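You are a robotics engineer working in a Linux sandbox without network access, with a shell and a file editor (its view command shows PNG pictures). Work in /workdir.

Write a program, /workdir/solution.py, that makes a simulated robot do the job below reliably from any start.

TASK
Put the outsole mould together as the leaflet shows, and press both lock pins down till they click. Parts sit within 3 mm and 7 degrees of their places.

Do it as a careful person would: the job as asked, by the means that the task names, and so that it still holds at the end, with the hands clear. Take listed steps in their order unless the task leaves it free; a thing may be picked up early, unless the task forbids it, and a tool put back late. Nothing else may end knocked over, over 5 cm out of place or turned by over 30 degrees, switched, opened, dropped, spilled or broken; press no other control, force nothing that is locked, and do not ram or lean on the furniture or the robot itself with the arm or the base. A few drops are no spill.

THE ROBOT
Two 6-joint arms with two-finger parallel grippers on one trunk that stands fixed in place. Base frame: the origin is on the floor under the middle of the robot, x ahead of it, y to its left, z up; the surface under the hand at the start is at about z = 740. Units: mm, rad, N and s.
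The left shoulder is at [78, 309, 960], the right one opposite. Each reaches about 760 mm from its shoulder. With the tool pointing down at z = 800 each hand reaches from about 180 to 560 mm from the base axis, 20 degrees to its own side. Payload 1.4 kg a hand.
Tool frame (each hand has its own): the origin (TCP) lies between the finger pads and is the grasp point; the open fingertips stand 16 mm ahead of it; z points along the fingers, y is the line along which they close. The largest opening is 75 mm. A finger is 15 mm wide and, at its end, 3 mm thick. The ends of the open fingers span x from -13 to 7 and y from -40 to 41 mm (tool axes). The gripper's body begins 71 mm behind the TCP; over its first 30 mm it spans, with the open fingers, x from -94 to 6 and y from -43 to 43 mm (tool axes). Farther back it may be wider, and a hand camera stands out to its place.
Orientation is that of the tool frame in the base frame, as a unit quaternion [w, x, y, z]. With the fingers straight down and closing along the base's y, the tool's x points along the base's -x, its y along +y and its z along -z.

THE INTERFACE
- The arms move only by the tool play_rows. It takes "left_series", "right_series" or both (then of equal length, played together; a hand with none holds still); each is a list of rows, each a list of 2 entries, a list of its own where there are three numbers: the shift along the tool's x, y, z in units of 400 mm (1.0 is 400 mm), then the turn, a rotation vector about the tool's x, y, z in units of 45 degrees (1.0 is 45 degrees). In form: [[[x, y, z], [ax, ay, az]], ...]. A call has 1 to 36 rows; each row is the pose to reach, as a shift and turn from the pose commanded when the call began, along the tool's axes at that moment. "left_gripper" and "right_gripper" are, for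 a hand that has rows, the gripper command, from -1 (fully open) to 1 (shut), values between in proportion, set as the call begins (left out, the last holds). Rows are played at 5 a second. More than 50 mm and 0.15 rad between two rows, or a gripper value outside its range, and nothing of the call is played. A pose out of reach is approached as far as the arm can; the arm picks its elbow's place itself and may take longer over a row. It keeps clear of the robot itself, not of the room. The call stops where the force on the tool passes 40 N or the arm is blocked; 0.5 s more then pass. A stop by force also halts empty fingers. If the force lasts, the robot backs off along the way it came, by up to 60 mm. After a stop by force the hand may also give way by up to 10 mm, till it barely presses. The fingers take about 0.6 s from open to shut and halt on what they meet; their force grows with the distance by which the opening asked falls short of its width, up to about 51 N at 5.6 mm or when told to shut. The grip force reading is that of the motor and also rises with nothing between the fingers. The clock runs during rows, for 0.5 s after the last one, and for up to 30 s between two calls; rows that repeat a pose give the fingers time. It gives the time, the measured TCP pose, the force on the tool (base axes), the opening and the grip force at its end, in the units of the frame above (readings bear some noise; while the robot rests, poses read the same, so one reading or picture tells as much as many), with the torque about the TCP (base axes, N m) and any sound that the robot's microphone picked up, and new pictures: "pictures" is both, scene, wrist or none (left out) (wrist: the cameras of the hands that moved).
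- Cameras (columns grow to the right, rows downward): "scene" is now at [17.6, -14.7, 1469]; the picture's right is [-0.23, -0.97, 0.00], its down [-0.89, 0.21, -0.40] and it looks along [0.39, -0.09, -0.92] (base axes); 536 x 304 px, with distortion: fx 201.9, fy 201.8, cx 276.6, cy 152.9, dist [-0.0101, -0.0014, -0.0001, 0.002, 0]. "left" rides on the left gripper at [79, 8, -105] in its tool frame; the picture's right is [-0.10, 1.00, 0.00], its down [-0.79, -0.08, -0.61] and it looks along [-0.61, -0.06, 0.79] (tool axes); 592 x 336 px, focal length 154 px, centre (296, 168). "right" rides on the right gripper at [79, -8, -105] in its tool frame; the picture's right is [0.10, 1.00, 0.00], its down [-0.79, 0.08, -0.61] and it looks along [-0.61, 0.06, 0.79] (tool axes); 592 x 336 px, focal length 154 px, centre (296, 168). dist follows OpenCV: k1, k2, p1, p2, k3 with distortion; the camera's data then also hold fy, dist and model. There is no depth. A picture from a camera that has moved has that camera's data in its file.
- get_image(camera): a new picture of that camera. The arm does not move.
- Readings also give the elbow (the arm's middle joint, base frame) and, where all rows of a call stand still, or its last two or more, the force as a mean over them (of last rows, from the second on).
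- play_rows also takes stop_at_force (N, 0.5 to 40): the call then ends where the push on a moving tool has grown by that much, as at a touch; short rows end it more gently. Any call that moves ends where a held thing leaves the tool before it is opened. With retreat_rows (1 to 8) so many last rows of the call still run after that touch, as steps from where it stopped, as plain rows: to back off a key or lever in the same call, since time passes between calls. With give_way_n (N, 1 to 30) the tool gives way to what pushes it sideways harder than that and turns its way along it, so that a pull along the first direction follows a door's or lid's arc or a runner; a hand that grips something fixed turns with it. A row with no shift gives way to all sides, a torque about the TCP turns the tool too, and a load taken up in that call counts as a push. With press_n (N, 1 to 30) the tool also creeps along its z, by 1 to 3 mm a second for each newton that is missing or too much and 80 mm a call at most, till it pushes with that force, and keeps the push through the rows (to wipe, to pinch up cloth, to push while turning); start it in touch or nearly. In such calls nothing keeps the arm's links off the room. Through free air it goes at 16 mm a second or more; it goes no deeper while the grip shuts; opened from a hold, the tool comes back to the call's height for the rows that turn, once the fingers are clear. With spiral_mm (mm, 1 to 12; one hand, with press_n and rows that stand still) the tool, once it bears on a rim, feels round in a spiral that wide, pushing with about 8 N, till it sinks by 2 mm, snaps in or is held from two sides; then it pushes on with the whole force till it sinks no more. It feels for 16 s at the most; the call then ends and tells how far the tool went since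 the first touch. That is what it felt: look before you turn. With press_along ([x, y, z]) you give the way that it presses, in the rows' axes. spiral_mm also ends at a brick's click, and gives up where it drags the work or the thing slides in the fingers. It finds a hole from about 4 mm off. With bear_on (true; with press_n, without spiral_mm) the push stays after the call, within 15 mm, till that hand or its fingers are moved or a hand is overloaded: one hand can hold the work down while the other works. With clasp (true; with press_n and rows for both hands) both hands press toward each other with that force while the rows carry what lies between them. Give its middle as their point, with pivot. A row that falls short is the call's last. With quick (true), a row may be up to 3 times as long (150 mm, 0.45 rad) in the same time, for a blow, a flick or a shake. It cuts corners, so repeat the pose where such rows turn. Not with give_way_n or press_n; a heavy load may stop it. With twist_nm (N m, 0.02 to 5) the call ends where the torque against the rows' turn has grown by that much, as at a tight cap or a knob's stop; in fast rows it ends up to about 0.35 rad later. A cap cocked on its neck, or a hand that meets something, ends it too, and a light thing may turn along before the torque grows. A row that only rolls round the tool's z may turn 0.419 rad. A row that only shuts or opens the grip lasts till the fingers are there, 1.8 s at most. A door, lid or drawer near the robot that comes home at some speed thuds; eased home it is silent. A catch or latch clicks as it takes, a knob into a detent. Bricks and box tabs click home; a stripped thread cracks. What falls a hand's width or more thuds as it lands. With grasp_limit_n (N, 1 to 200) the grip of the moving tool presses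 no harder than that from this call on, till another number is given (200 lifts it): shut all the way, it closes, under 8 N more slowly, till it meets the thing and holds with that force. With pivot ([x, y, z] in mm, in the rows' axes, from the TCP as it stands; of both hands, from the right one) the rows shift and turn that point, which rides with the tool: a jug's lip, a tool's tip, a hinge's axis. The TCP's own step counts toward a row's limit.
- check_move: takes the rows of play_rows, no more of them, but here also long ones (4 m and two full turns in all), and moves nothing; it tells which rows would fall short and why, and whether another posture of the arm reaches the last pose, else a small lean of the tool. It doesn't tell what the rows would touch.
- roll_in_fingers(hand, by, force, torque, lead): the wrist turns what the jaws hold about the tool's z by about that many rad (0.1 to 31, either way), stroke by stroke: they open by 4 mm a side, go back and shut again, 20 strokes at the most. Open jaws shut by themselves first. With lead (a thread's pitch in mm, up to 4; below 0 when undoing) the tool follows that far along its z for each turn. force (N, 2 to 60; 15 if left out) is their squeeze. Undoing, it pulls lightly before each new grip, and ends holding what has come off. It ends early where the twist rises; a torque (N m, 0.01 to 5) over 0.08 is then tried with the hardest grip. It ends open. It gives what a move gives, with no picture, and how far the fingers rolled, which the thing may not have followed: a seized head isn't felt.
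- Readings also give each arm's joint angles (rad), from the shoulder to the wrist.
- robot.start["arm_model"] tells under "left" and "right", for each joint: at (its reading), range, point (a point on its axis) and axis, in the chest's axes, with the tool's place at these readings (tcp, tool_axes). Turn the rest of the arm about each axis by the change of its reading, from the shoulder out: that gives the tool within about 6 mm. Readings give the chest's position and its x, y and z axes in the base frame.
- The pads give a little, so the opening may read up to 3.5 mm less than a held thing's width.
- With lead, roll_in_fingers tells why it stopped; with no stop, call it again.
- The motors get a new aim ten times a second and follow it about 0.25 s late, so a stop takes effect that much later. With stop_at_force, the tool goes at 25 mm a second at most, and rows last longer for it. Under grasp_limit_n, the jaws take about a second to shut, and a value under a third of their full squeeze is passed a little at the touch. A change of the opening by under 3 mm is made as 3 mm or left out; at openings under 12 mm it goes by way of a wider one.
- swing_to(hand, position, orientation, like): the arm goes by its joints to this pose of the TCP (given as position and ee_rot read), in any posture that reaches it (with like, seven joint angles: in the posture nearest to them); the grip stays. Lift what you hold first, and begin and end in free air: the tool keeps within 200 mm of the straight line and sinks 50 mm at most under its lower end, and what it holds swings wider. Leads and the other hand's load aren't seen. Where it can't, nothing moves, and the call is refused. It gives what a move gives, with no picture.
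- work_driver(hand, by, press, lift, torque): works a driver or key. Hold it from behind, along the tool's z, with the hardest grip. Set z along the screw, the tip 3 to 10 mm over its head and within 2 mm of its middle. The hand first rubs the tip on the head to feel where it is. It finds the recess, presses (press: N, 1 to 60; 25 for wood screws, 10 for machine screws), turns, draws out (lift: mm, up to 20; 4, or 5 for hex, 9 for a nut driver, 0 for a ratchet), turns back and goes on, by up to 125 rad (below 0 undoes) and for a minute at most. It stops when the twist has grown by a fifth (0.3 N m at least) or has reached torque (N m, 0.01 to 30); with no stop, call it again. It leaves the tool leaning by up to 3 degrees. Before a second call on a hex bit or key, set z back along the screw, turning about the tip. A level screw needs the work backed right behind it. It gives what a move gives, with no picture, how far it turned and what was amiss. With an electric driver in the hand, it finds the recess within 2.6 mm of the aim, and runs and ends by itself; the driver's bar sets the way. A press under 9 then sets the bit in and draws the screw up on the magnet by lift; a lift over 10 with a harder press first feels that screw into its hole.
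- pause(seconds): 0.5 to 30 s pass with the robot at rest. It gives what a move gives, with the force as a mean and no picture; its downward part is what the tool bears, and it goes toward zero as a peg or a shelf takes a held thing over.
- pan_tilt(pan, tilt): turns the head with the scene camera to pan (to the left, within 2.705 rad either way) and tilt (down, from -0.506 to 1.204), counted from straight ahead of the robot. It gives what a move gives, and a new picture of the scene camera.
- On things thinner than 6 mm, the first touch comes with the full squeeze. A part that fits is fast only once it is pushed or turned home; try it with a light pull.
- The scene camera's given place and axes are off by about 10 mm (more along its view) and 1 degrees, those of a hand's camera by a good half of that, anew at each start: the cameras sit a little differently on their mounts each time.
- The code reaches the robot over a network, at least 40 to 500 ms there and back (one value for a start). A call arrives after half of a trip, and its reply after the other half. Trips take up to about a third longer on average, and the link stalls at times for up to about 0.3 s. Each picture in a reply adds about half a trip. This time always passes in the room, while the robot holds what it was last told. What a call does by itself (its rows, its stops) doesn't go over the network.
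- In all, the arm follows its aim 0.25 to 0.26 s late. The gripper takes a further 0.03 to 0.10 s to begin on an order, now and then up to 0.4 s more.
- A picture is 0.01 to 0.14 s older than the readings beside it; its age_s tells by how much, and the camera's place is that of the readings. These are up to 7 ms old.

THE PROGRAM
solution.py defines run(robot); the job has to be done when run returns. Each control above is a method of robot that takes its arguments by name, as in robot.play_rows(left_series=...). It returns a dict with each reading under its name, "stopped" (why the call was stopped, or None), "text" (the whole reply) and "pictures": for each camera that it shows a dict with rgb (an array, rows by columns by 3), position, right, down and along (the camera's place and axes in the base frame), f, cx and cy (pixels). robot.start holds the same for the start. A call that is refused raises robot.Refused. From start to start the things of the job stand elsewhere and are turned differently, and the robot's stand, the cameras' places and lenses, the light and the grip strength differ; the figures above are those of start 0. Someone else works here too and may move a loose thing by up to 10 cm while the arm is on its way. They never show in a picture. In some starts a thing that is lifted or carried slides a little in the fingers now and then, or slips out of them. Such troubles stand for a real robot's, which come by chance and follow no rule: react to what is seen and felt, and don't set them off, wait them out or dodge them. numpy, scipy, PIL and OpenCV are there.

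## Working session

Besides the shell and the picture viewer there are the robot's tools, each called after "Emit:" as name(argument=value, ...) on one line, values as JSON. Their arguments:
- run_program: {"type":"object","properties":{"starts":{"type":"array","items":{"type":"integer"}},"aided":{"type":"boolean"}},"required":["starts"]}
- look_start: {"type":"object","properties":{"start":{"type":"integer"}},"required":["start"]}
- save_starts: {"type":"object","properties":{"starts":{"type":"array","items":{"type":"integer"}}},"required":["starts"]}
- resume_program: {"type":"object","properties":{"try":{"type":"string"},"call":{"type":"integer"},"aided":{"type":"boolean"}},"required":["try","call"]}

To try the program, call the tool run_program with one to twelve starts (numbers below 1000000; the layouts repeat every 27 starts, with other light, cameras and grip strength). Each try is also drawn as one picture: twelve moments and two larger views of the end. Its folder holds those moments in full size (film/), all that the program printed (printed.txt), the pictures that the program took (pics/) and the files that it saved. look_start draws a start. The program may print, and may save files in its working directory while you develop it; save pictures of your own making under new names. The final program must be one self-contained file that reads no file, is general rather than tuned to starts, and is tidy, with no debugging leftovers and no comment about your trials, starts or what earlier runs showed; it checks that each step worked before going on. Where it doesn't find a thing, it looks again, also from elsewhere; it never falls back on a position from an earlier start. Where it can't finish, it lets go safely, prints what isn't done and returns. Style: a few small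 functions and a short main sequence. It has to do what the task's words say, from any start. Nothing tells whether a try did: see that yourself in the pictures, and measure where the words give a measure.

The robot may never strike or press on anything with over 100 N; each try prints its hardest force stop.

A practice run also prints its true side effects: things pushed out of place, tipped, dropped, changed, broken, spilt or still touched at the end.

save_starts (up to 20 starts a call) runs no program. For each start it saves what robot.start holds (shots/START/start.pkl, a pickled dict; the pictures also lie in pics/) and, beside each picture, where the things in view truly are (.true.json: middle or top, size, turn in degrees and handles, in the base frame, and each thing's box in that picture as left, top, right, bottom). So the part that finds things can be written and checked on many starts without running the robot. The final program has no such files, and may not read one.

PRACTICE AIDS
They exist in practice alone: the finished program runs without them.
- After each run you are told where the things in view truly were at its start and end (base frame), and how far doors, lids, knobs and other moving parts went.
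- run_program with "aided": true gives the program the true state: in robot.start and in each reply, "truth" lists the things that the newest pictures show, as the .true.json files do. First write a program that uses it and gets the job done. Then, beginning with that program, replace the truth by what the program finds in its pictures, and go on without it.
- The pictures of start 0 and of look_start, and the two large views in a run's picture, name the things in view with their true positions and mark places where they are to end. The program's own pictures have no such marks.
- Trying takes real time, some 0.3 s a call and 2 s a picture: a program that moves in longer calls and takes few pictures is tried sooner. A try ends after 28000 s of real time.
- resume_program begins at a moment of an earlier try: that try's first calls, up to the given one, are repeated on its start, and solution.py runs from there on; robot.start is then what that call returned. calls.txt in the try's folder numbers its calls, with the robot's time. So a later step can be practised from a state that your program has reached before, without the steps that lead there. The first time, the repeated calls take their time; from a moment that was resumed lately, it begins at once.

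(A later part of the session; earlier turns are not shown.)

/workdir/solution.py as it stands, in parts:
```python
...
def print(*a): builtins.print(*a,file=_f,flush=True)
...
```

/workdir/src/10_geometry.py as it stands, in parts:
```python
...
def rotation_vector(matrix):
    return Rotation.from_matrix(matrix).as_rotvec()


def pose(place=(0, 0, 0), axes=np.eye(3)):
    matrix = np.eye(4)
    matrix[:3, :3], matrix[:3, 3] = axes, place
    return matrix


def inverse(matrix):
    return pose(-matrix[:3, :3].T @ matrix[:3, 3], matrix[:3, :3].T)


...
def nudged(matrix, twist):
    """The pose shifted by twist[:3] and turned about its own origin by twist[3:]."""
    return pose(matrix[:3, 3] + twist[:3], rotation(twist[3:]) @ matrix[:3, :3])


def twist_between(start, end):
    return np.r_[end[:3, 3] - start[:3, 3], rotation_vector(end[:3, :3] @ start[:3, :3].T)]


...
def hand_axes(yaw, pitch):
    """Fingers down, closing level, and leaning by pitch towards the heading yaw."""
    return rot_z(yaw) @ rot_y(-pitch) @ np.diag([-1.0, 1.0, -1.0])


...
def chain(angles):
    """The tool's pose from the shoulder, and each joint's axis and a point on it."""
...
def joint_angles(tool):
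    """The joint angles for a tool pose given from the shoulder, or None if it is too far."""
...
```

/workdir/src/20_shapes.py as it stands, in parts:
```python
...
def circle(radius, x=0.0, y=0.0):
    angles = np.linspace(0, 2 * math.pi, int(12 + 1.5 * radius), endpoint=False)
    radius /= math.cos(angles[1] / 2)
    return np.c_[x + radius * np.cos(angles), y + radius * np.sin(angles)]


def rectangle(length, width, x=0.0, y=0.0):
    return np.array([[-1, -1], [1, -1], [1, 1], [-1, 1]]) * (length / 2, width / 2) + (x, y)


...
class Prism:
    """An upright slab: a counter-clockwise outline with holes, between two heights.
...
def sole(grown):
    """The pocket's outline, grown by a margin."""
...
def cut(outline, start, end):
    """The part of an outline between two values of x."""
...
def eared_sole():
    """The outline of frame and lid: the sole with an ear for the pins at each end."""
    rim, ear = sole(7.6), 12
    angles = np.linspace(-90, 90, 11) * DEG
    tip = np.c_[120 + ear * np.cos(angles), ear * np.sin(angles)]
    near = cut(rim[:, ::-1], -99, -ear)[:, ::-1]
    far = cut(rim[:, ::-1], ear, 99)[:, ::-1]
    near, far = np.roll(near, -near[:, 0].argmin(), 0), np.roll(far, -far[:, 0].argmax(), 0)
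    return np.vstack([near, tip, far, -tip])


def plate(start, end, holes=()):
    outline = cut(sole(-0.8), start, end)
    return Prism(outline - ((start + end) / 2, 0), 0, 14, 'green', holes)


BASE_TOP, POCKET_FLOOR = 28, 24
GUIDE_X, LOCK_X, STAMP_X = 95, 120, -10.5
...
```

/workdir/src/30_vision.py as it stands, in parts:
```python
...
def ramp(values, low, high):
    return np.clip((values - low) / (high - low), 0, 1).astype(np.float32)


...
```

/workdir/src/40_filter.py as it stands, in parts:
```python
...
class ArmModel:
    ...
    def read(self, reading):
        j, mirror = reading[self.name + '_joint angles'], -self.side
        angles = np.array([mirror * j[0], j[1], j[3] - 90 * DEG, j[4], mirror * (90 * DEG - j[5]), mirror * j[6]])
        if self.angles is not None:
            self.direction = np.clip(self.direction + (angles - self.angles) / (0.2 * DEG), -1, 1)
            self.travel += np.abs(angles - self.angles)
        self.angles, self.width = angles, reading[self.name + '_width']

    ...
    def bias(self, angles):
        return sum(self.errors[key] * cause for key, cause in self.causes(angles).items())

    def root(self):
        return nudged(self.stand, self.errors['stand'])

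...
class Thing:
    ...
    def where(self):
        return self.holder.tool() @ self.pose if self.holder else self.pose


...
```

View /workdir/v/a.png

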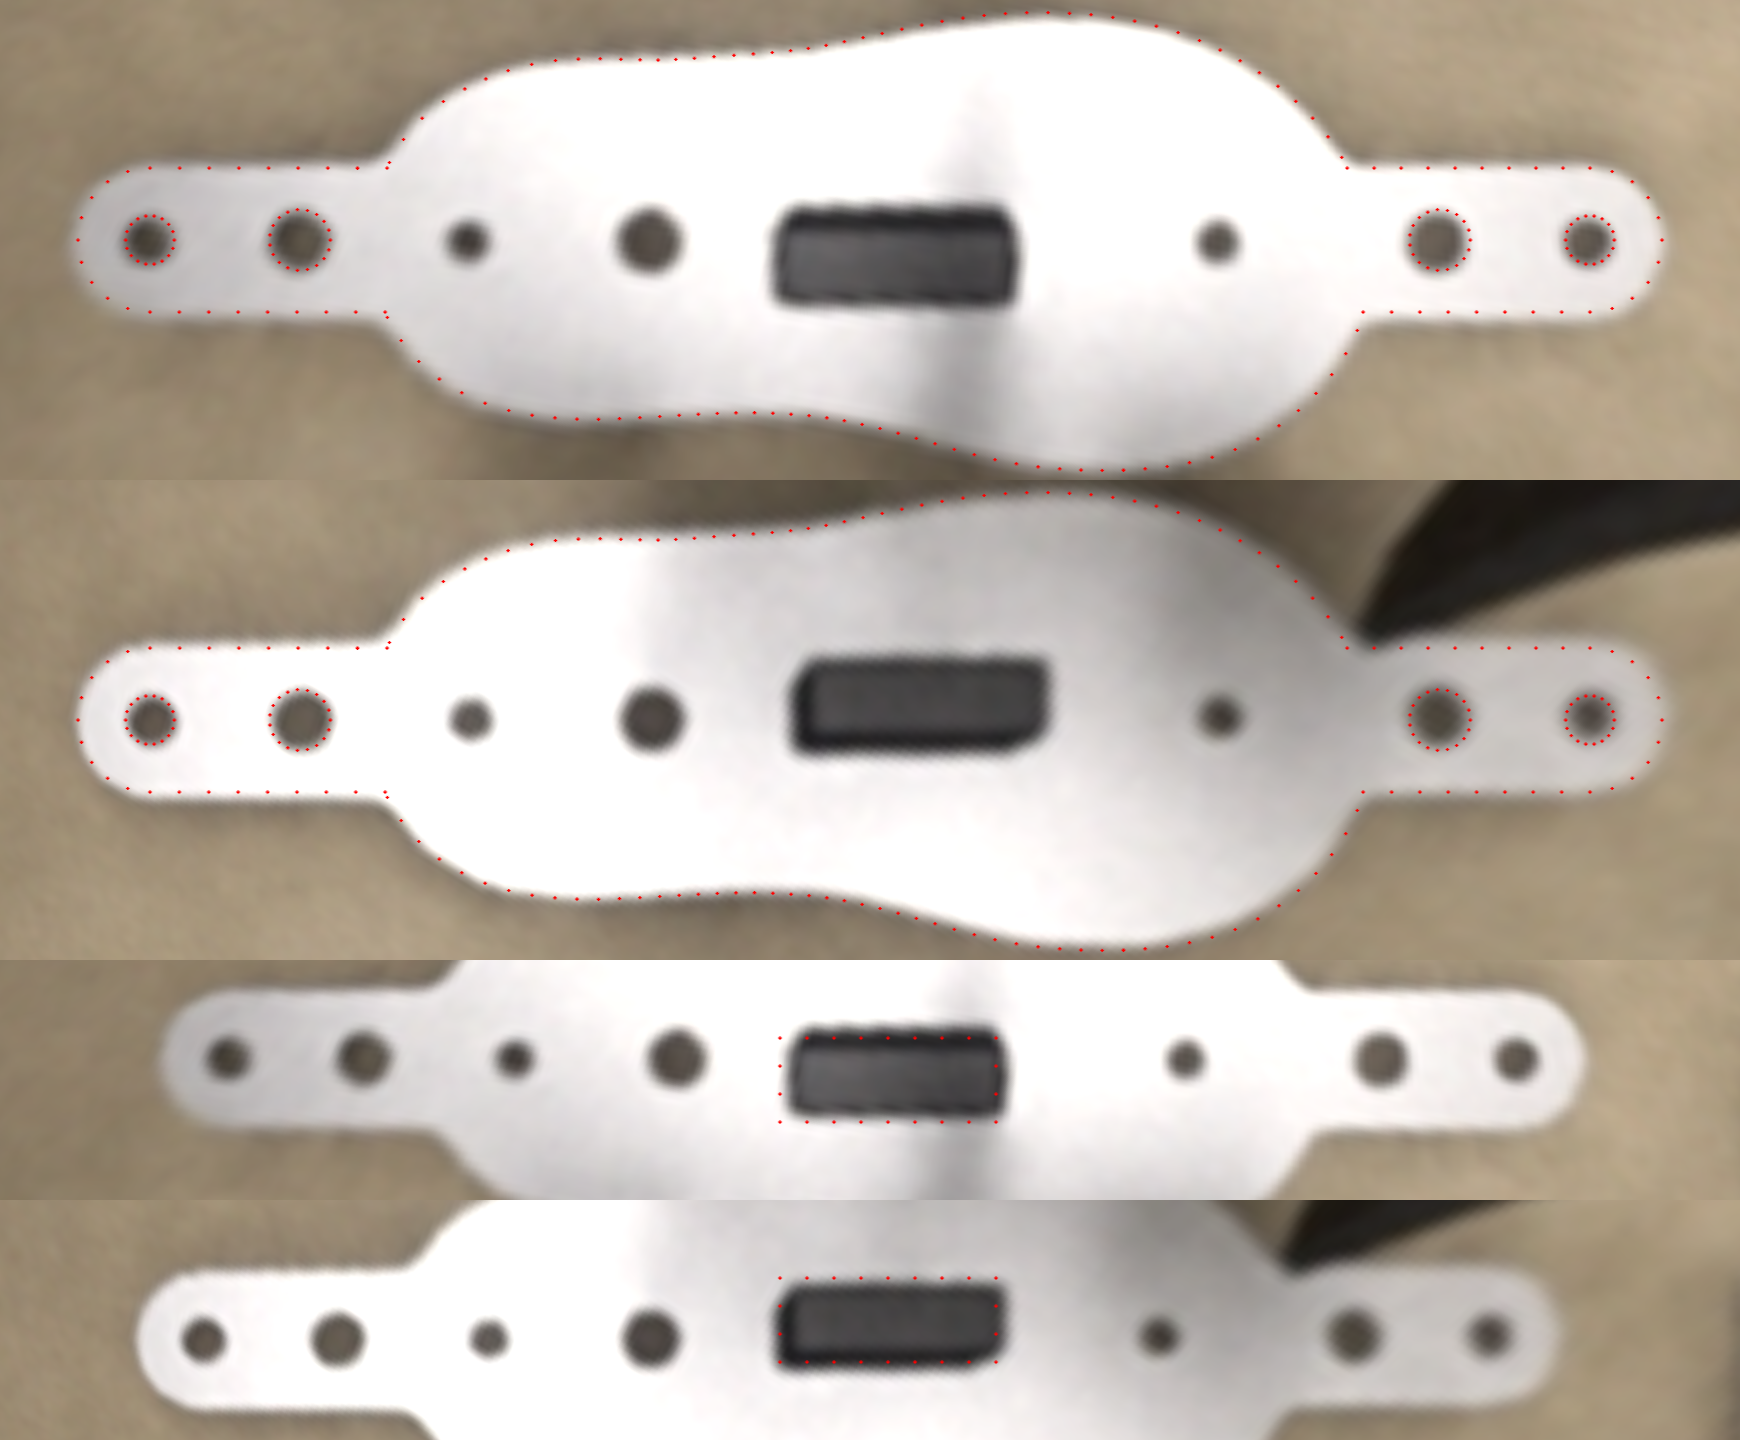

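View /workdir/v/b.png

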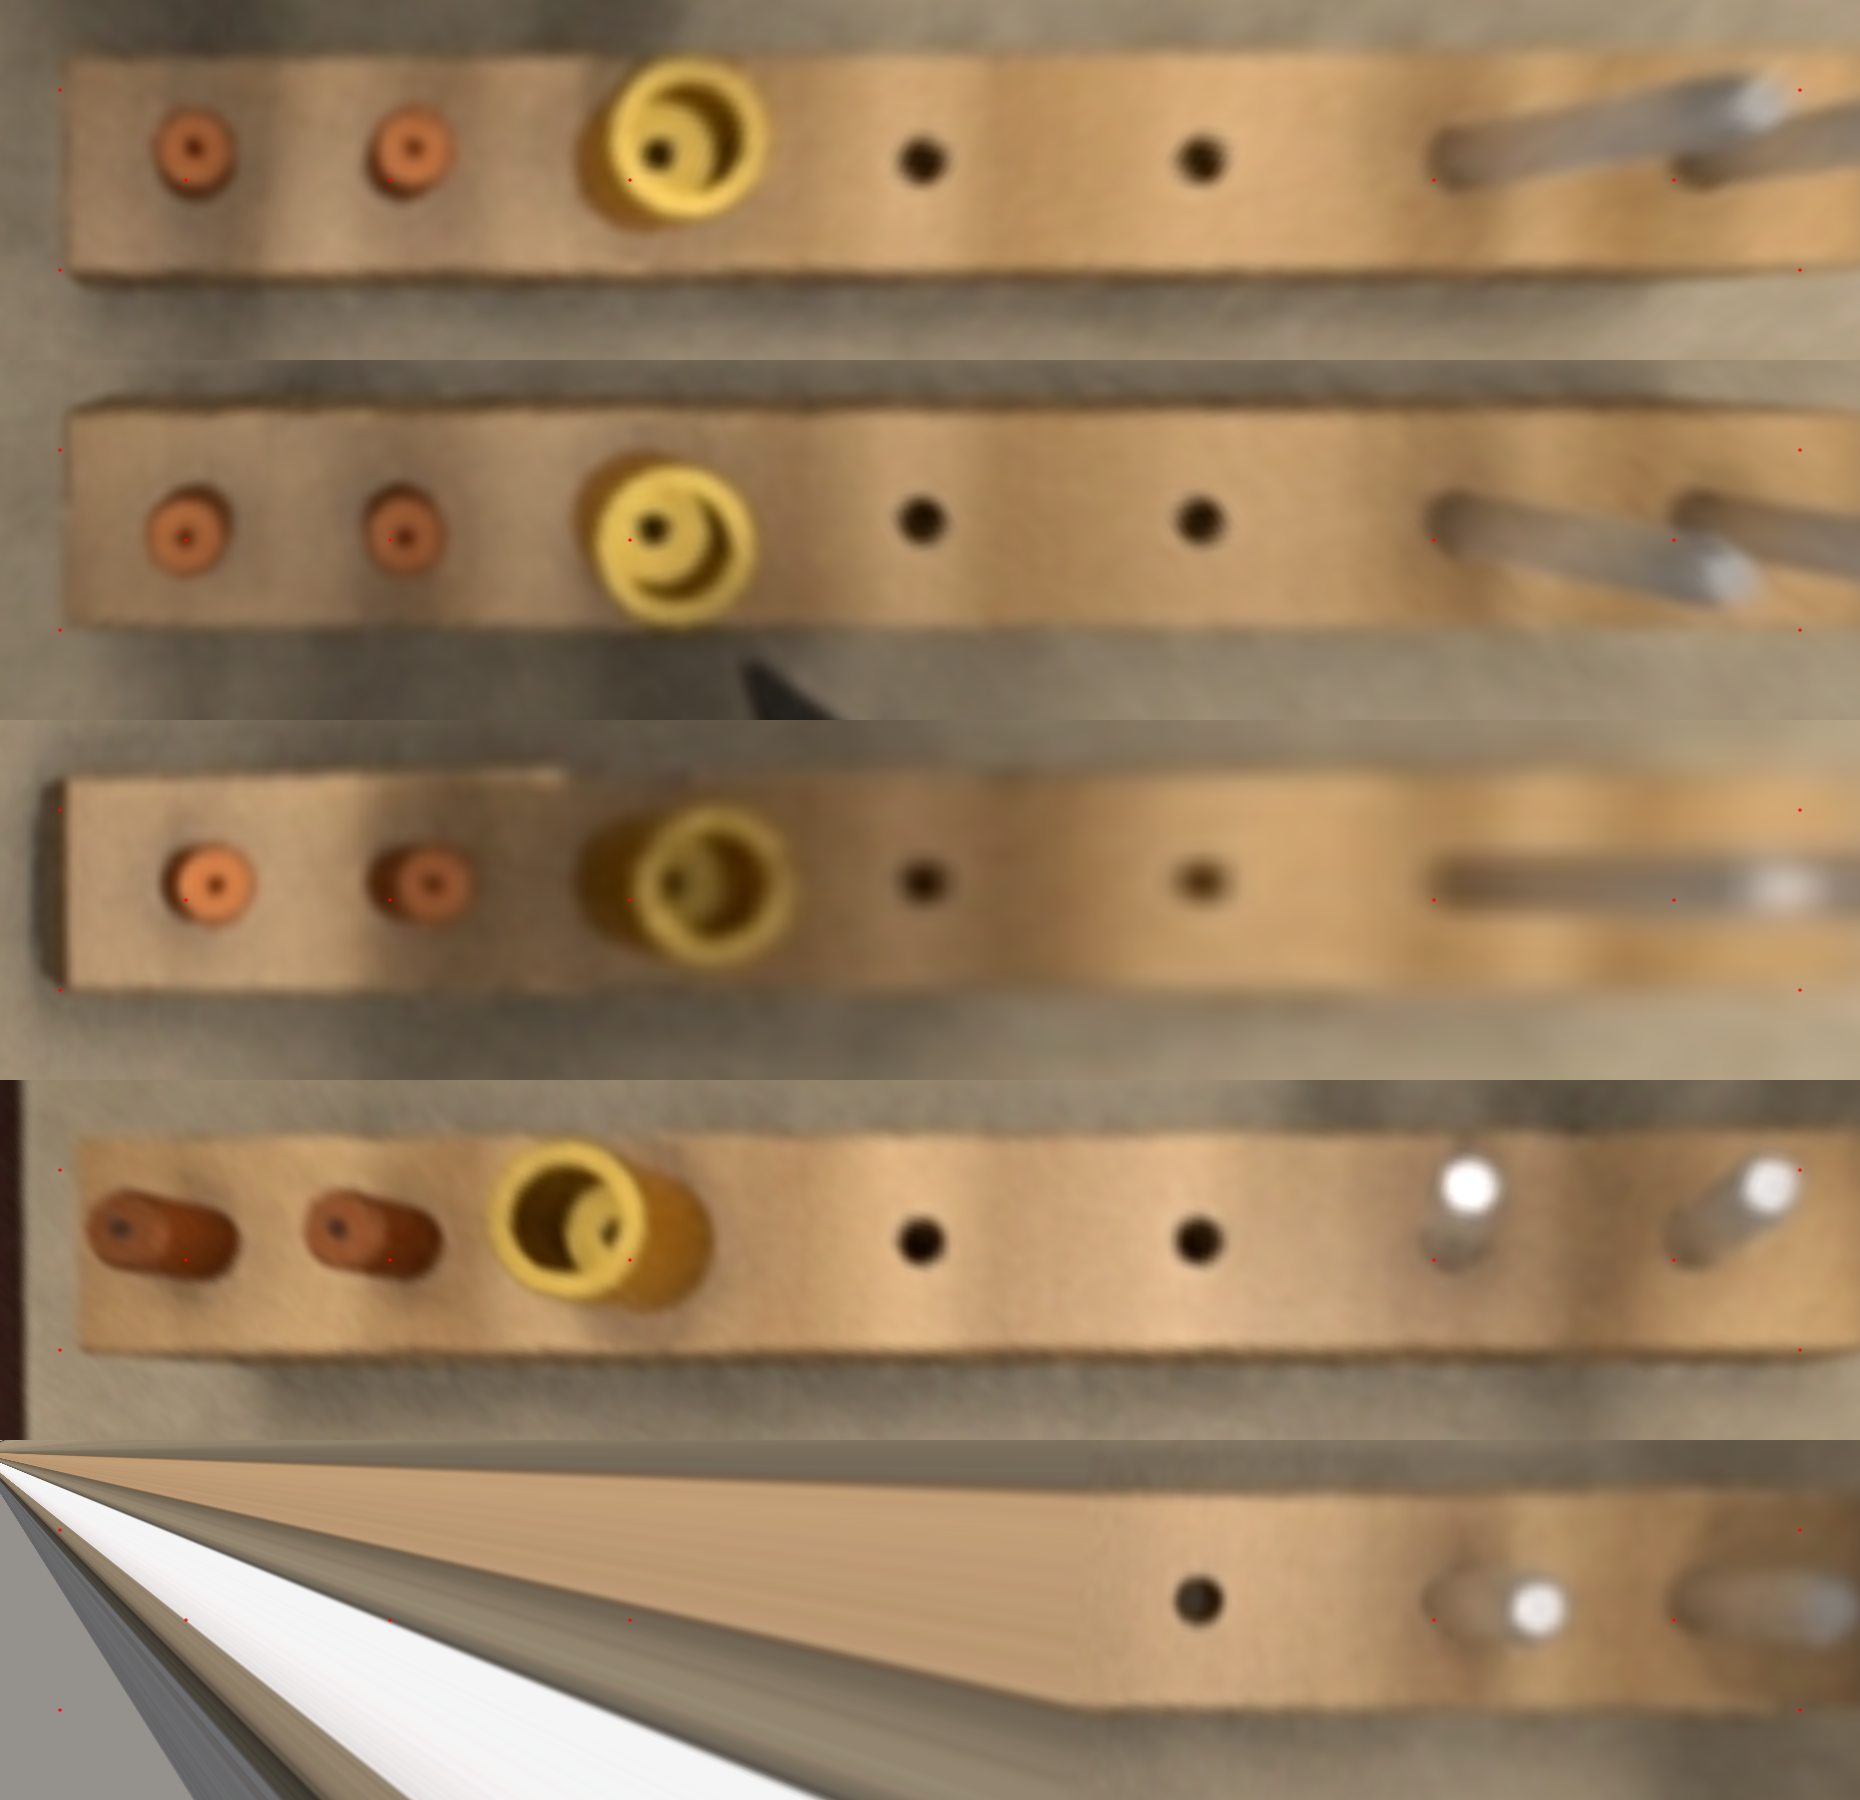

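```bash
cd /workdir; python3 - <<'E'
p='src/20_shapes.py'; s=open(p).read()
a=s.index("BASE_TOP, POCKET")
s=s[:a]+'''BASE_TOP, POCKET_FLOOR, LID_TOP, RACK_TOP = 28, 24, 58, 34
GUIDE_X, LOCK_X, STAMP_X, BUSH_X, VENT_X = 94.8, 119.9, -10.8, -36.5, (-66.8, 58)
PLATE_X = {'heel': (-75, -30.2), 'arch': (-29.3, 7.3), 'ball': (8.2, 41.6), 'toe': (42.5, 75)}
RACK_SEATS = {'vent': (-129, -95), 'bush': (-55,), 'guide pin': (79, 119)}


def plate(name, holes=()):
    outline = cut(sole(-0.9), *PLATE_X[name])
    return Prism(outline - (np.mean(PLATE_X[name]), 0), 0, 14, 'green', holes)


PIN_HOLES = [circle(radius, side * x) for radius, x in ((5, GUIDE_X), (4, LOCK_X)) for side in (-1, 1)]
LID_HOLES = [circle(5.3, BUSH_X)] + [circle(3.6, x) for x in VENT_X]
SHAPES = {
    'base': [Prism(rectangle(300, 120), POCKET_FLOOR, BASE_TOP, 'pale', PIN_HOLES + [sole(0)], 'top'),
             Prism(rectangle(300, 120), 0, POCKET_FLOOR, None, PIN_HOLES + [circle(6.3, STAMP_X)])],
    'stamp': [Prism(circle(5.6), 0, 21, 'yellow')],
    'heel': [plate('heel'), Prism(circle(2.5), 14, 24, None)],
    'arch': [plate('arch', [circle(6.8)])],
    'ball': [plate('ball')],
    'toe': [plate('toe')],
    'filler': [Prism(circle(12), 0, 10, 'brown', [circle(3.2)])],
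    'frame': [Prism(eared_sole(), 0, 22, 'pale', PIN_HOLES + [sole(0)], 'top')],
    'lid': [Prism(eared_sole(), 0, 8, 'pale', PIN_HOLES + LID_HOLES, 'top'),
            Prism(rectangle(36, 12.5, 4.2), 8, 30, 'dark')],
    'rack': [Prism(rectangle(300, 36), 0, RACK_TOP, 'brown', [circle(4, -9), circle(4, 37)])],
    'guide pin': [Prism(circle(4.7), 0, 56, 'pale')],
    'vent': [Prism(circle(6.5), 7, 19.5, 'copper'), Prism(circle(3.1), 0, 7, None)],
    'bush': [Prism(circle(12), 7, 25.5, 'yellow'), Prism(circle(4.8), 0, 7, None)],
    'lock pin': [Prism(circle(10), 40, 60, 'red'), Prism(circle(3.6), 0, 40, 'pale')],
}
'''
a=s.index("def plate(start"); b=s.index("BASE_TOP, POCKET"); s=s[:a]+s[b:]
s=s.replace("rim, ear = sole(7.6), 12","rim, ear = sole(7.4), 12.6")
open(p,'w').write(s)
p='src/30_vision.py'; s=open(p).read()
s=s.replace("            'red':","            'copper': ramp(warm, 0.25, 0.45),\n            'red':")
open(p,'w').write(s)
E
cat > src/50_arm.py <<'E'


# ---------------------------------------------------------------- moving an arm

STICKING = np.array([4.5, 13, 10, 8, 7, 6]) / 1000
LEVERS = np.array([450, 450, 350, 240, 170, 100])


class Arm(ArmModel):
    """Moves an arm in its joints' terms, leading each joint by what its friction holds back."""

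    def __init__(self, robot, name):
        super().__init__(name, robot.start)
        self.robot, self.aim, self.sound = robot, self.angles.copy(), ''
        self.leads = np.array([-STICKING, STICKING])

    def solve(self, tool, margin=0.05):
        """The joint readings at which the tool truly has this pose, or None."""
        angles = joint_angles(inverse(self.root()) @ tool)
        if angles is None:
            return None
        angles = angles - self.bias(angles)
        return angles if ((angles > JOINT_LOW + margin) & (angles < JOINT_HIGH - margin)).all() else None

    def rows(self, aims):
        start = inverse(chain(self.aim)[0])
        steps = [start @ chain(aim)[0] for aim in aims]
        return {self.name + '_series': [[list(step[:3, 3] / 400), list(rotation_vector(step[:3, :3]) / (45 * DEG))]
                                        for step in steps]}

    def play(self, aims, width=None, **options):
        """Plays rows through these joint aims."""
        while len(aims) > 36:
            self.play(aims[:36], width)
            aims = aims[36:]
        if width is not None:
            options[self.name + '_gripper'] = float(np.clip(1 - width / 37.5, -1, 1))
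        reply = self.robot.play_rows(**self.rows(aims), **options)
        self.aim = np.array(aims[-1])
        self.read(reply)
        return reply

    def sweep(self, goal, speed=35):
        """Joint aims that lead evenly from the present aim to the goal."""
        poses = [chain(self.aim + (goal - self.aim) * share)[0] for share in np.linspace(0, 1, 9)]
        twists = np.array([twist_between(a, b) for a, b in zip(poses, poses[1:])])
        count = 8 * max(norm(twists[:, :3], axis=1).max() / speed, norm(twists[:, 3:], axis=1).max() / 0.13)
        return list(np.linspace(self.aim, goal, int(count) + 2)[1:])

    def step_to(self, goal, rows=2, learn=True, **options):
        """A short move of the joints to the goal, with their friction made up for."""
        start, error = self.angles, goal - self.angles
        moving, way = np.abs(error) * LEVERS > 0.2, (error > 0).astype(int)
        lead = self.leads[way, range(6)]
        aims = [np.where(moving, start + error * share + lead, self.aim) for share in np.linspace(0, 1, rows + 1)[1:]]
        reply = self.play(aims + aims[-1:], **options)
        if learn:
            stuck = np.abs(self.angles - start) < 0.0006
            seen = self.aim - self.angles + stuck * np.sign(error) * 0.001
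            self.leads[way, range(6)] = np.where(moving, seen, lead)
        return reply
E
cat > dev/hook.py <<'E'


# ======== development harness
import builtins, pickle, sys, time, traceback
np.set_printoptions(precision=2, suppress=True, linewidth=200)
_out = open('out.txt', 'w')
LOG = []
def dbg(*a): builtins.print(f'[{len(LOG)}]', *a, file=_out, flush=True)
class Tap:
    def __init__(s, robot): s._r = robot; s.start = robot.start; s.Refused = robot.Refused; s.last = robot.start
    def __getattr__(s, name):
        f = getattr(s._r, name)
        def call(**kw):
            try: o = f(**kw)
            except s.Refused as e:
                LOG.append((name, kw, {'refused': str(e)})); dbg('REFUSED', name, e); raise
            LOG.append((name, kw, o)); s.last = o
            if o.get('stopped'): dbg('STOPPED', o['stopped'][:150])
            return o
        return call
def run(robot):
    tap = Tap(robot)
    try: main(tap)
    except Exception:
        dbg(traceback.format_exc()); builtins.print(traceback.format_exc()[-300:])
    finally: pickle.dump((dict(robot.start), LOG), open('log.pkl', 'wb'))
E
cat > dev/e1.py <<'E'
def main(robot):
    A=Arm(robot,'right'); A.stand=A.shoulder; rng=np.random.default_rng(1)
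    def quat(R): q=Rotation.from_matrix(R).as_quat(); return [q[3],*q[:3]]
    for p,yaw,pitch in [((430,-100,850),20,0),((560,-50,850),10,35),((300,-280,830),70,-10)]:
        T=pose(p,hand_axes(yaw*DEG,pitch*DEG)); q=joint_angles(inverse(A.shoulder)@T)
        o=robot.swing_to(hand='right',position=list(p),orientation=quat(T[:3,:3])); A.read(o); A.aim=q
        dbg('swing',o['t'],(A.aim-A.angles)*1e3, o['text'][-200:].replace('\n','|'))
        for k in range(10):
            G=nudged(T,np.r_[rng.normal(0,1.5,2),-3*k*(k%2),0,0,0]); g=joint_angles(inverse(A.shoulder)@G); s=''
            for it in range(4):
                A.step_to(g); e=twist_between(A.shoulder@chain(A.angles)[0],G); s+=f' |{np.round(e[:3],1)} {norm(e[3:])/DEG:.1f}'
            dbg(s,np.round(A.leads*1e3).astype(int).tolist())
    o=robot.check_move(**A.rows(A.sweep(np.array([5.5,-34.6,65.1,32.5,32.4,-46.5])*DEG))); dbg({k:v for k,v in o.items()})
    o=robot.check_move(**A.rows(A.sweep(A.aim+.1))); dbg({k:v for k,v in o.items()})
E
cat > mk.sh <<'E'
#!/bin/bash
cd /workdir; cat src/*.py dev/hook.py "$@" > solution.py; python3 -m py_compile solution.py
E
chmod +x mk.sh; ./mk.sh dev/e1.py
```

```text
(no output)
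```

Emit:
run_program(starts=[8])

```text
start 8: the program ran to its end; ended at 164 s after 125 calls; force stops 0; side effects: none; picture: runs/011_start8/film.png
truly, at the start (base frame, mm): heel tread plate middle [263.0, -270.0, 752.0], turned 139.0 degrees; arch tread plate middle [440.0, -178.0, 747.0], turned 11.0 degrees; ball tread plate middle [547.0, 8.0, 747.0], turned -173.0 degrees; toe tread plate middle [464.0, -324.0, 747.0], turned -40.0 degrees; size stamp middle [300.0, -184.0, 750.0], turned 56.0 degrees; heel filler middle [329.0, -231.0, 745.0], turned -121.0 degrees; mould frame middle [301.0, 21.0, 751.0], turned -108.0 degrees; mould lid middle [356.0, 265.0, 755.0], turned 2.0 degrees; guide pin middle [517.0, 335.0, 782.0], turned -90.0 degrees; air vent middle [303.0, 335.0, 776.0], turned -90.0 degrees; guide pin middle [477.0, 335.0, 782.0], turned -90.0 degrees; air vent middle [269.0, 335.0, 776.0], turned -90.0 degrees; pouring bush middle [343.0, 335.0, 779.0], turned -90.0 degrees; lock pin middle [458.0, 441.0, 750.0], turned -133.0 degrees; lock pin middle [542.0, 143.0, 750.0], turned -82.0 degrees; yellow sandal middle [327.0, 595.0, 760.0], turned -5.0 degrees
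truly, at the end (base frame, mm): heel tread plate middle [263.0, -270.0, 752.0], turned 139.0 degrees; arch tread plate middle [440.0, -178.0, 747.0], turned 11.0 degrees; ball tread plate middle [547.0, 8.0, 747.0], turned -173.0 degrees; toe tread plate middle [464.0, -324.0, 747.0], turned -40.0 degrees; size stamp middle [300.0, -184.0, 750.0], turned 56.0 degrees; heel filler middle [329.0, -231.0, 745.0], turned -121.0 degrees; mould frame middle [301.0, 21.0, 751.0], turned -108.0 degrees; mould lid middle [356.0, 265.0, 755.0], turned 2.0 degrees; air vent middle [303.0, 335.0, 776.0], turned -90.0 degrees; air vent middle [269.0, 335.0, 776.0], turned -90.0 degrees; pouring bush middle [343.0, 335.0, 779.0], turned -90.0 degrees; lock pin middle [458.0, 441.0, 750.0], turned -133.0 degrees; lock pin middle [542.0, 143.0, 750.0], turned -82.0 degrees; yellow sandal middle [327.0, 595.0, 760.0], turned -5.0 degrees
```

```bash
cd /workdir; cat $(ls -d runs/* | tail -1)/out.txt
```

```text
[1] swing 1.2 [ -3.29  17.91 -20.26  -4.06  -3.8  -10.35]  0.0, 1.178, 1.15, 1.567, 0.143]|right_elbow: [249.0, -201.0, 1140.3]|chest position: [-0.0, -0.2, 959.9]|chest axes: [[1.0, 0.0, 0.0], [0.0, 1.0, 0.0], [0.0, 0.0, 1.0]]|head pan, tilt: [-0.08, 0.979]
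[5]  |[-0.1  0.2  0.7] 0.2 |[ 1.8 -0.3  1.1] 0.3 |[1.  0.9 0.1] 0.3 |[-2.3 -2.1  0.4] 0.6 [[-2, -11, -6, 1, -7, -8], [0, 11, 2, 4, 7, 6]]
[9]  |[1.2 1.5 3.1] 0.5 |[1.2 0.4 0.2] 0.4 |[1.2 0.4 0.2] 0.4 |[ 0.7  1.  -0.6] 0.3 [[-4, -17, -5, -7, -1, -5], [0, 11, -3, -2, 7, 5]]
[13]  |[1.5 1.3 1.6] 0.1 |[-1.7 -0.  -0.3] 0.2 |[-0.5 -0.3 -1.2] 0.1 |[-0.7 -0.4 -1.5] 0.3 [[-4, -17, -17, -6, -1, -5], [4, 16, 2, 10, 7, 5]]
[17]  |[-1.1 -2.  -0.9] 0.5 |[1.3 1.8 2.1] 0.6 |[-2.4 -1.5 -1. ] 0.3 |[-3.7 -1.5 -3.3] 0.9 [[-1, -22, 0, -6, -1, -4], [0, 13, 14, 6, 7, 0]]
[21]  |[ 2.4  1.3 -0.3] 0.3 |[-0.1 -0.  -1.6] 0.2 |[-0.7 -0.3 -0.5] 0.0 |[ 0.7 -0.1  1.1] 0.1 [[-1, -14, -7, -3, -1, -4], [0, 14, 9, 8, 7, 0]]
[25]  |[ 0.5  0.4 -0.7] 0.2 |[1.2 0.8 1. ] 0.2 |[0.2 0.3 1.7] 0.4 |[-0.2  0.6  1. ] 0.2 [[-1, -19, -8, -1, -1, -4], [0, 14, 4, 6, 7, 0]]
[29]  |[-0.6 -0.1 -0.7] 0.3 |[-1.3 -0.5 -4.4] 0.3 |[0.5 1.4 2.9] 0.1 |[1.  0.7 3.2] 0.1 [[-1, -22, -7, 2, -1, -4], [0, 16, 1, 5, 7, 0]]
[33]  |[ 0.4 -0.1 -1.7] 0.3 |[-0.   0.7 -0.6] 0.1 |[-0.4  0.2 -0.5] 0.2 |[-1.1 -0.8 -2.1] 0.6 [[0, -16, -7, -11, -1, -2], [1, 14, 13, 5, 7, 3]]
[37]  |[1.  0.9 1. ] 0.2 |[ 0.2 -0.5  0.3] 0.0 |[-1.2 -1.2 -3. ] 0.3 |[-1.1 -1.2  0.1] 0.3 [[-3, -14, -14, -7, -1, -2], [0, 13, 15, 8, 7, 3]]
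[41]  |[0.8 0.5 0.5] 0.1 |[ 0.8  0.9 -0.5] 0.6 |[0.7 0.8 0.9] 0.5 |[ 0.5 -0.4  0.4] 0.3 [[-3, -22, -3, -14, -6, -2], [0, 9, 16, -7, 4, 3]]
[42] swing 55.5 [  5.33 -17.    -6.61  -4.99  -4.76   9.44] 0.0, 1.225, 0.499, 1.749, 0.258]|right_elbow: [254.2, -195.9, 1132.0]|chest position: [-0.0, -0.2, 959.9]|chest axes: [[1.0, 0.0, 0.0], [0.0, 1.0, 0.0], [0.0, 0.0, 1.0]]|head pan, tilt: [-0.08, 0.979]
[46]  |[-1.4  0.3 -1. ] 0.4 |[-2.9 -1.3 -1.8] 0.9 |[-0.8 -0.1 -0.7] 0.4 |[0.9 1.  0.5] 0.4 [[-3, -20, -12, -6, -3, -2], [5, 14, 16, 8, 2, 5]]
[50]  |[ 0.7 -0.2 -0.1] 0.2 |[1.2 2.1 5. ] 0.4 |[1.6 0.3 0.8] 0.4 |[-0.8  0.8 -3.1] 0.3 [[1, -19, -8, -4, -3, -2], [3, 14, 1, 3, 2, 7]]
[54]  |[-0.8 -0.2 -3. ] 0.4 |[-0.2  0.2 -0.2] 0.2 |[ 0.2 -0.2  0.9] 0.1 |[-1.9 -0.7 -2.1] 0.5 [[1, -13, -9, 0, -3, -3], [3, 16, -2, 12, 2, 7]]
[58]  |[0.8 0.7 1.3] 0.3 |[-0.4 -0.7 -0.8] 0.2 |[-0.7 -0.3 -1.3] 0.1 |[-1.1 -0.6 -1.9] 0.3 [[0, -15, -4, -12, -7, -3], [4, 15, 9, 12, 1, 6]]
[62]  |[4.4 2.2 5.2] 0.9 |[-2.3 -0.3 -4.3] 0.3 |[-1.7 -0.6 -3.3] 0.3 |[ 0.6 -0.6  1.4] 0.2 [[2, -13, -5, -8, -3, -3], [2, 14, 10, 1, 1, 6]]
[66]  |[ 1.  -1.7  0.1] 0.4 |[0.7 1.  3.6] 0.4 |[ 1.9 -0.5  1.8] 0.4 |[1.6 0.3 1.8] 0.4 [[-2, -17, -9, -2, -3, -3], [-1, 11, 1, 0, 4, 6]]
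[70]  |[-1.3  1.4  0.8] 0.4 |[-1.2 -0.3 -0.1] 0.3 |[-0.  -0.6 -2.8] 0.3 |[-0.6  1.7  1.6] 0.4 [[0, -14, -9, 5, -5, -6], [4, 10, -5, 7, 4, 7]]
[74]  |[-0.5 -0.4 -3.9] 0.1 |[-0.8 -0.6 -1.2] 0.1 |[ 0.9 -0.3  2.9] 0.3 |[1.  1.8 3.4] 0.5 [[-3, -17, -15, -6, -1, -5], [4, 10, 7, 10, 6, 4]]
[78]  |[-0.8 -1.1 -2.2] 0.3 |[-0.2  0.8  1.4] 0.1 |[ 1.  -0.9  1.1] 0.3 |[-0.2  0.9 -0.1] 0.3 [[-2, -17, -6, 3, -2, -6], [2, 10, 0, 2, 4, 4]]
[82]  |[-0.  -0.3 -3.8] 0.3 |[ 0.9  0.5 -0. ] 0.2 |[0.9 0.3 2.8] 0.3 |[0.3 1.5 1.2] 0.3 [[-1, -19, -9, -6, -2, -3], [2, 15, -1, -1, 6, 1]]
[83] swing 110.5 [ -7.53 -16.65  10.07   3.16   9.62 -10.8 ] 03, 0.773, 1.717, -0.883]|right_elbow: [147.0, -270.1, 1213.9]|chest position: [-0.0, -0.2, 959.9]|chest axes: [[1.0, -0.0001, 0.0], [0.0001, 1.0, 0.0], [0.0, 0.0, 1.0]]|head pan, tilt: [-0.08, 0.979]
[87]  |[-4.1 -2.5 -2.7] 0.9 |[1.5 0.9 1.5] 0.3 |[-2.2 -0.7 -0.2] 0.5 |[-1.3 -0.3 -1.4] 0.5 [[-2, -14, -5, -3, -6, -5], [3, 13, 5, 3, 5, 9]]
[91]  |[0.8 0.  0.7] 0.3 |[-1.  -0.3 -1.2] 0.5 |[-0.4 -0.1 -0.8] 0.2 |[-0.4 -0.1 -0.8] 0.2 [[-2, -9, -4, -3, -6, -6], [3, 16, 5, 2, 5, 7]]
[95]  |[1.3 0.8 0.8] 0.4 |[ 0.6 -0.8 -0.5] 0.3 |[ 0.9 -0.   2. ] 0.6 |[-0.   0.   0.9] 0.3 [[-2, -15, -8, -6, -6, -5], [1, 5, 9, 0, 5, 2]]
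[99]  |[ 0.8 -0.3 -1.1] 0.2 |[ 0.8 -0.2  1.1] 0.2 |[-1.4 -0.  -0.6] 0.2 |[ 0.6 -1.1 -0.5] 0.2 [[-5, -14, -6, -7, -6, -5], [-2, 11, 5, 0, 4, 1]]
[103]  |[-0.8  0.6  0.2] 0.1 |[-1.2 -0.2 -2.1] 0.7 |[0.3 0.3 0.4] 0.2 |[-0.3 -0.3  0.4] 0.2 [[-5, -6, -3, -4, -6, -6], [3, 7, 3, 1, 4, 3]]
[107]  |[-0.4  0.6 -0.3] 0.2 |[0.7 0.1 0.7] 0.3 |[ 1.2 -0.3  0.6] 0.4 |[0.4 0.4 0.2] 0.2 [[-2, -11, -3, -4, -6, -7], [3, 5, 3, 0, 3, 4]]
[111]  |[1.3 0.  1.2] 0.2 |[-0.3 -0.  -0.2] 0.1 |[-1.  -0.3 -1.1] 0.3 |[-0.7 -0.2 -0.7] 0.3 [[-1, -12, -6, -4, -6, -7], [5, 10, 5, 2, 3, 4]]
[115]  |[ 0.3 -0.1 -0.5] 0.3 |[ 0.6 -0.8  0.7] 0.3 |[ 0.8 -0.1  0.7] 0.1 |[ 0.2 -0.  -0.6] 0.3 [[-2, -9, -8, -7, -6, -7], [0, 6, 7, 3, 4, 4]]
[119]  |[-0.5  0.8  0.9] 0.2 |[-0.5  0.3 -0.9] 0.1 |[ 0.9 -0.2  0.5] 0.3 |[-0.9 -1.6  0.7] 0.4 [[-2, -10, -8, -7, -4, -7], [0, 6, 4, 5, 5, 4]]
[123]  |[-1.2 -1.5 -0.6] 0.3 |[1.  0.7 0.8] 0.2 |[-0.9 -0.4 -0.8] 0.2 |[-1.2 -0.5 -0.2] 0.2 [[-5, -9, -5, -5, -4, -7], [0, 7, 7, 3, 4, 4]]
[124] {'stopped': None, 'text': 'every row is in reach', 'every row is in reach': '', 'pictures': {}}
[125] {'stopped': None, 'text': 'every row is in reach', 'every row is in reach': '', 'pictures': {}}
```

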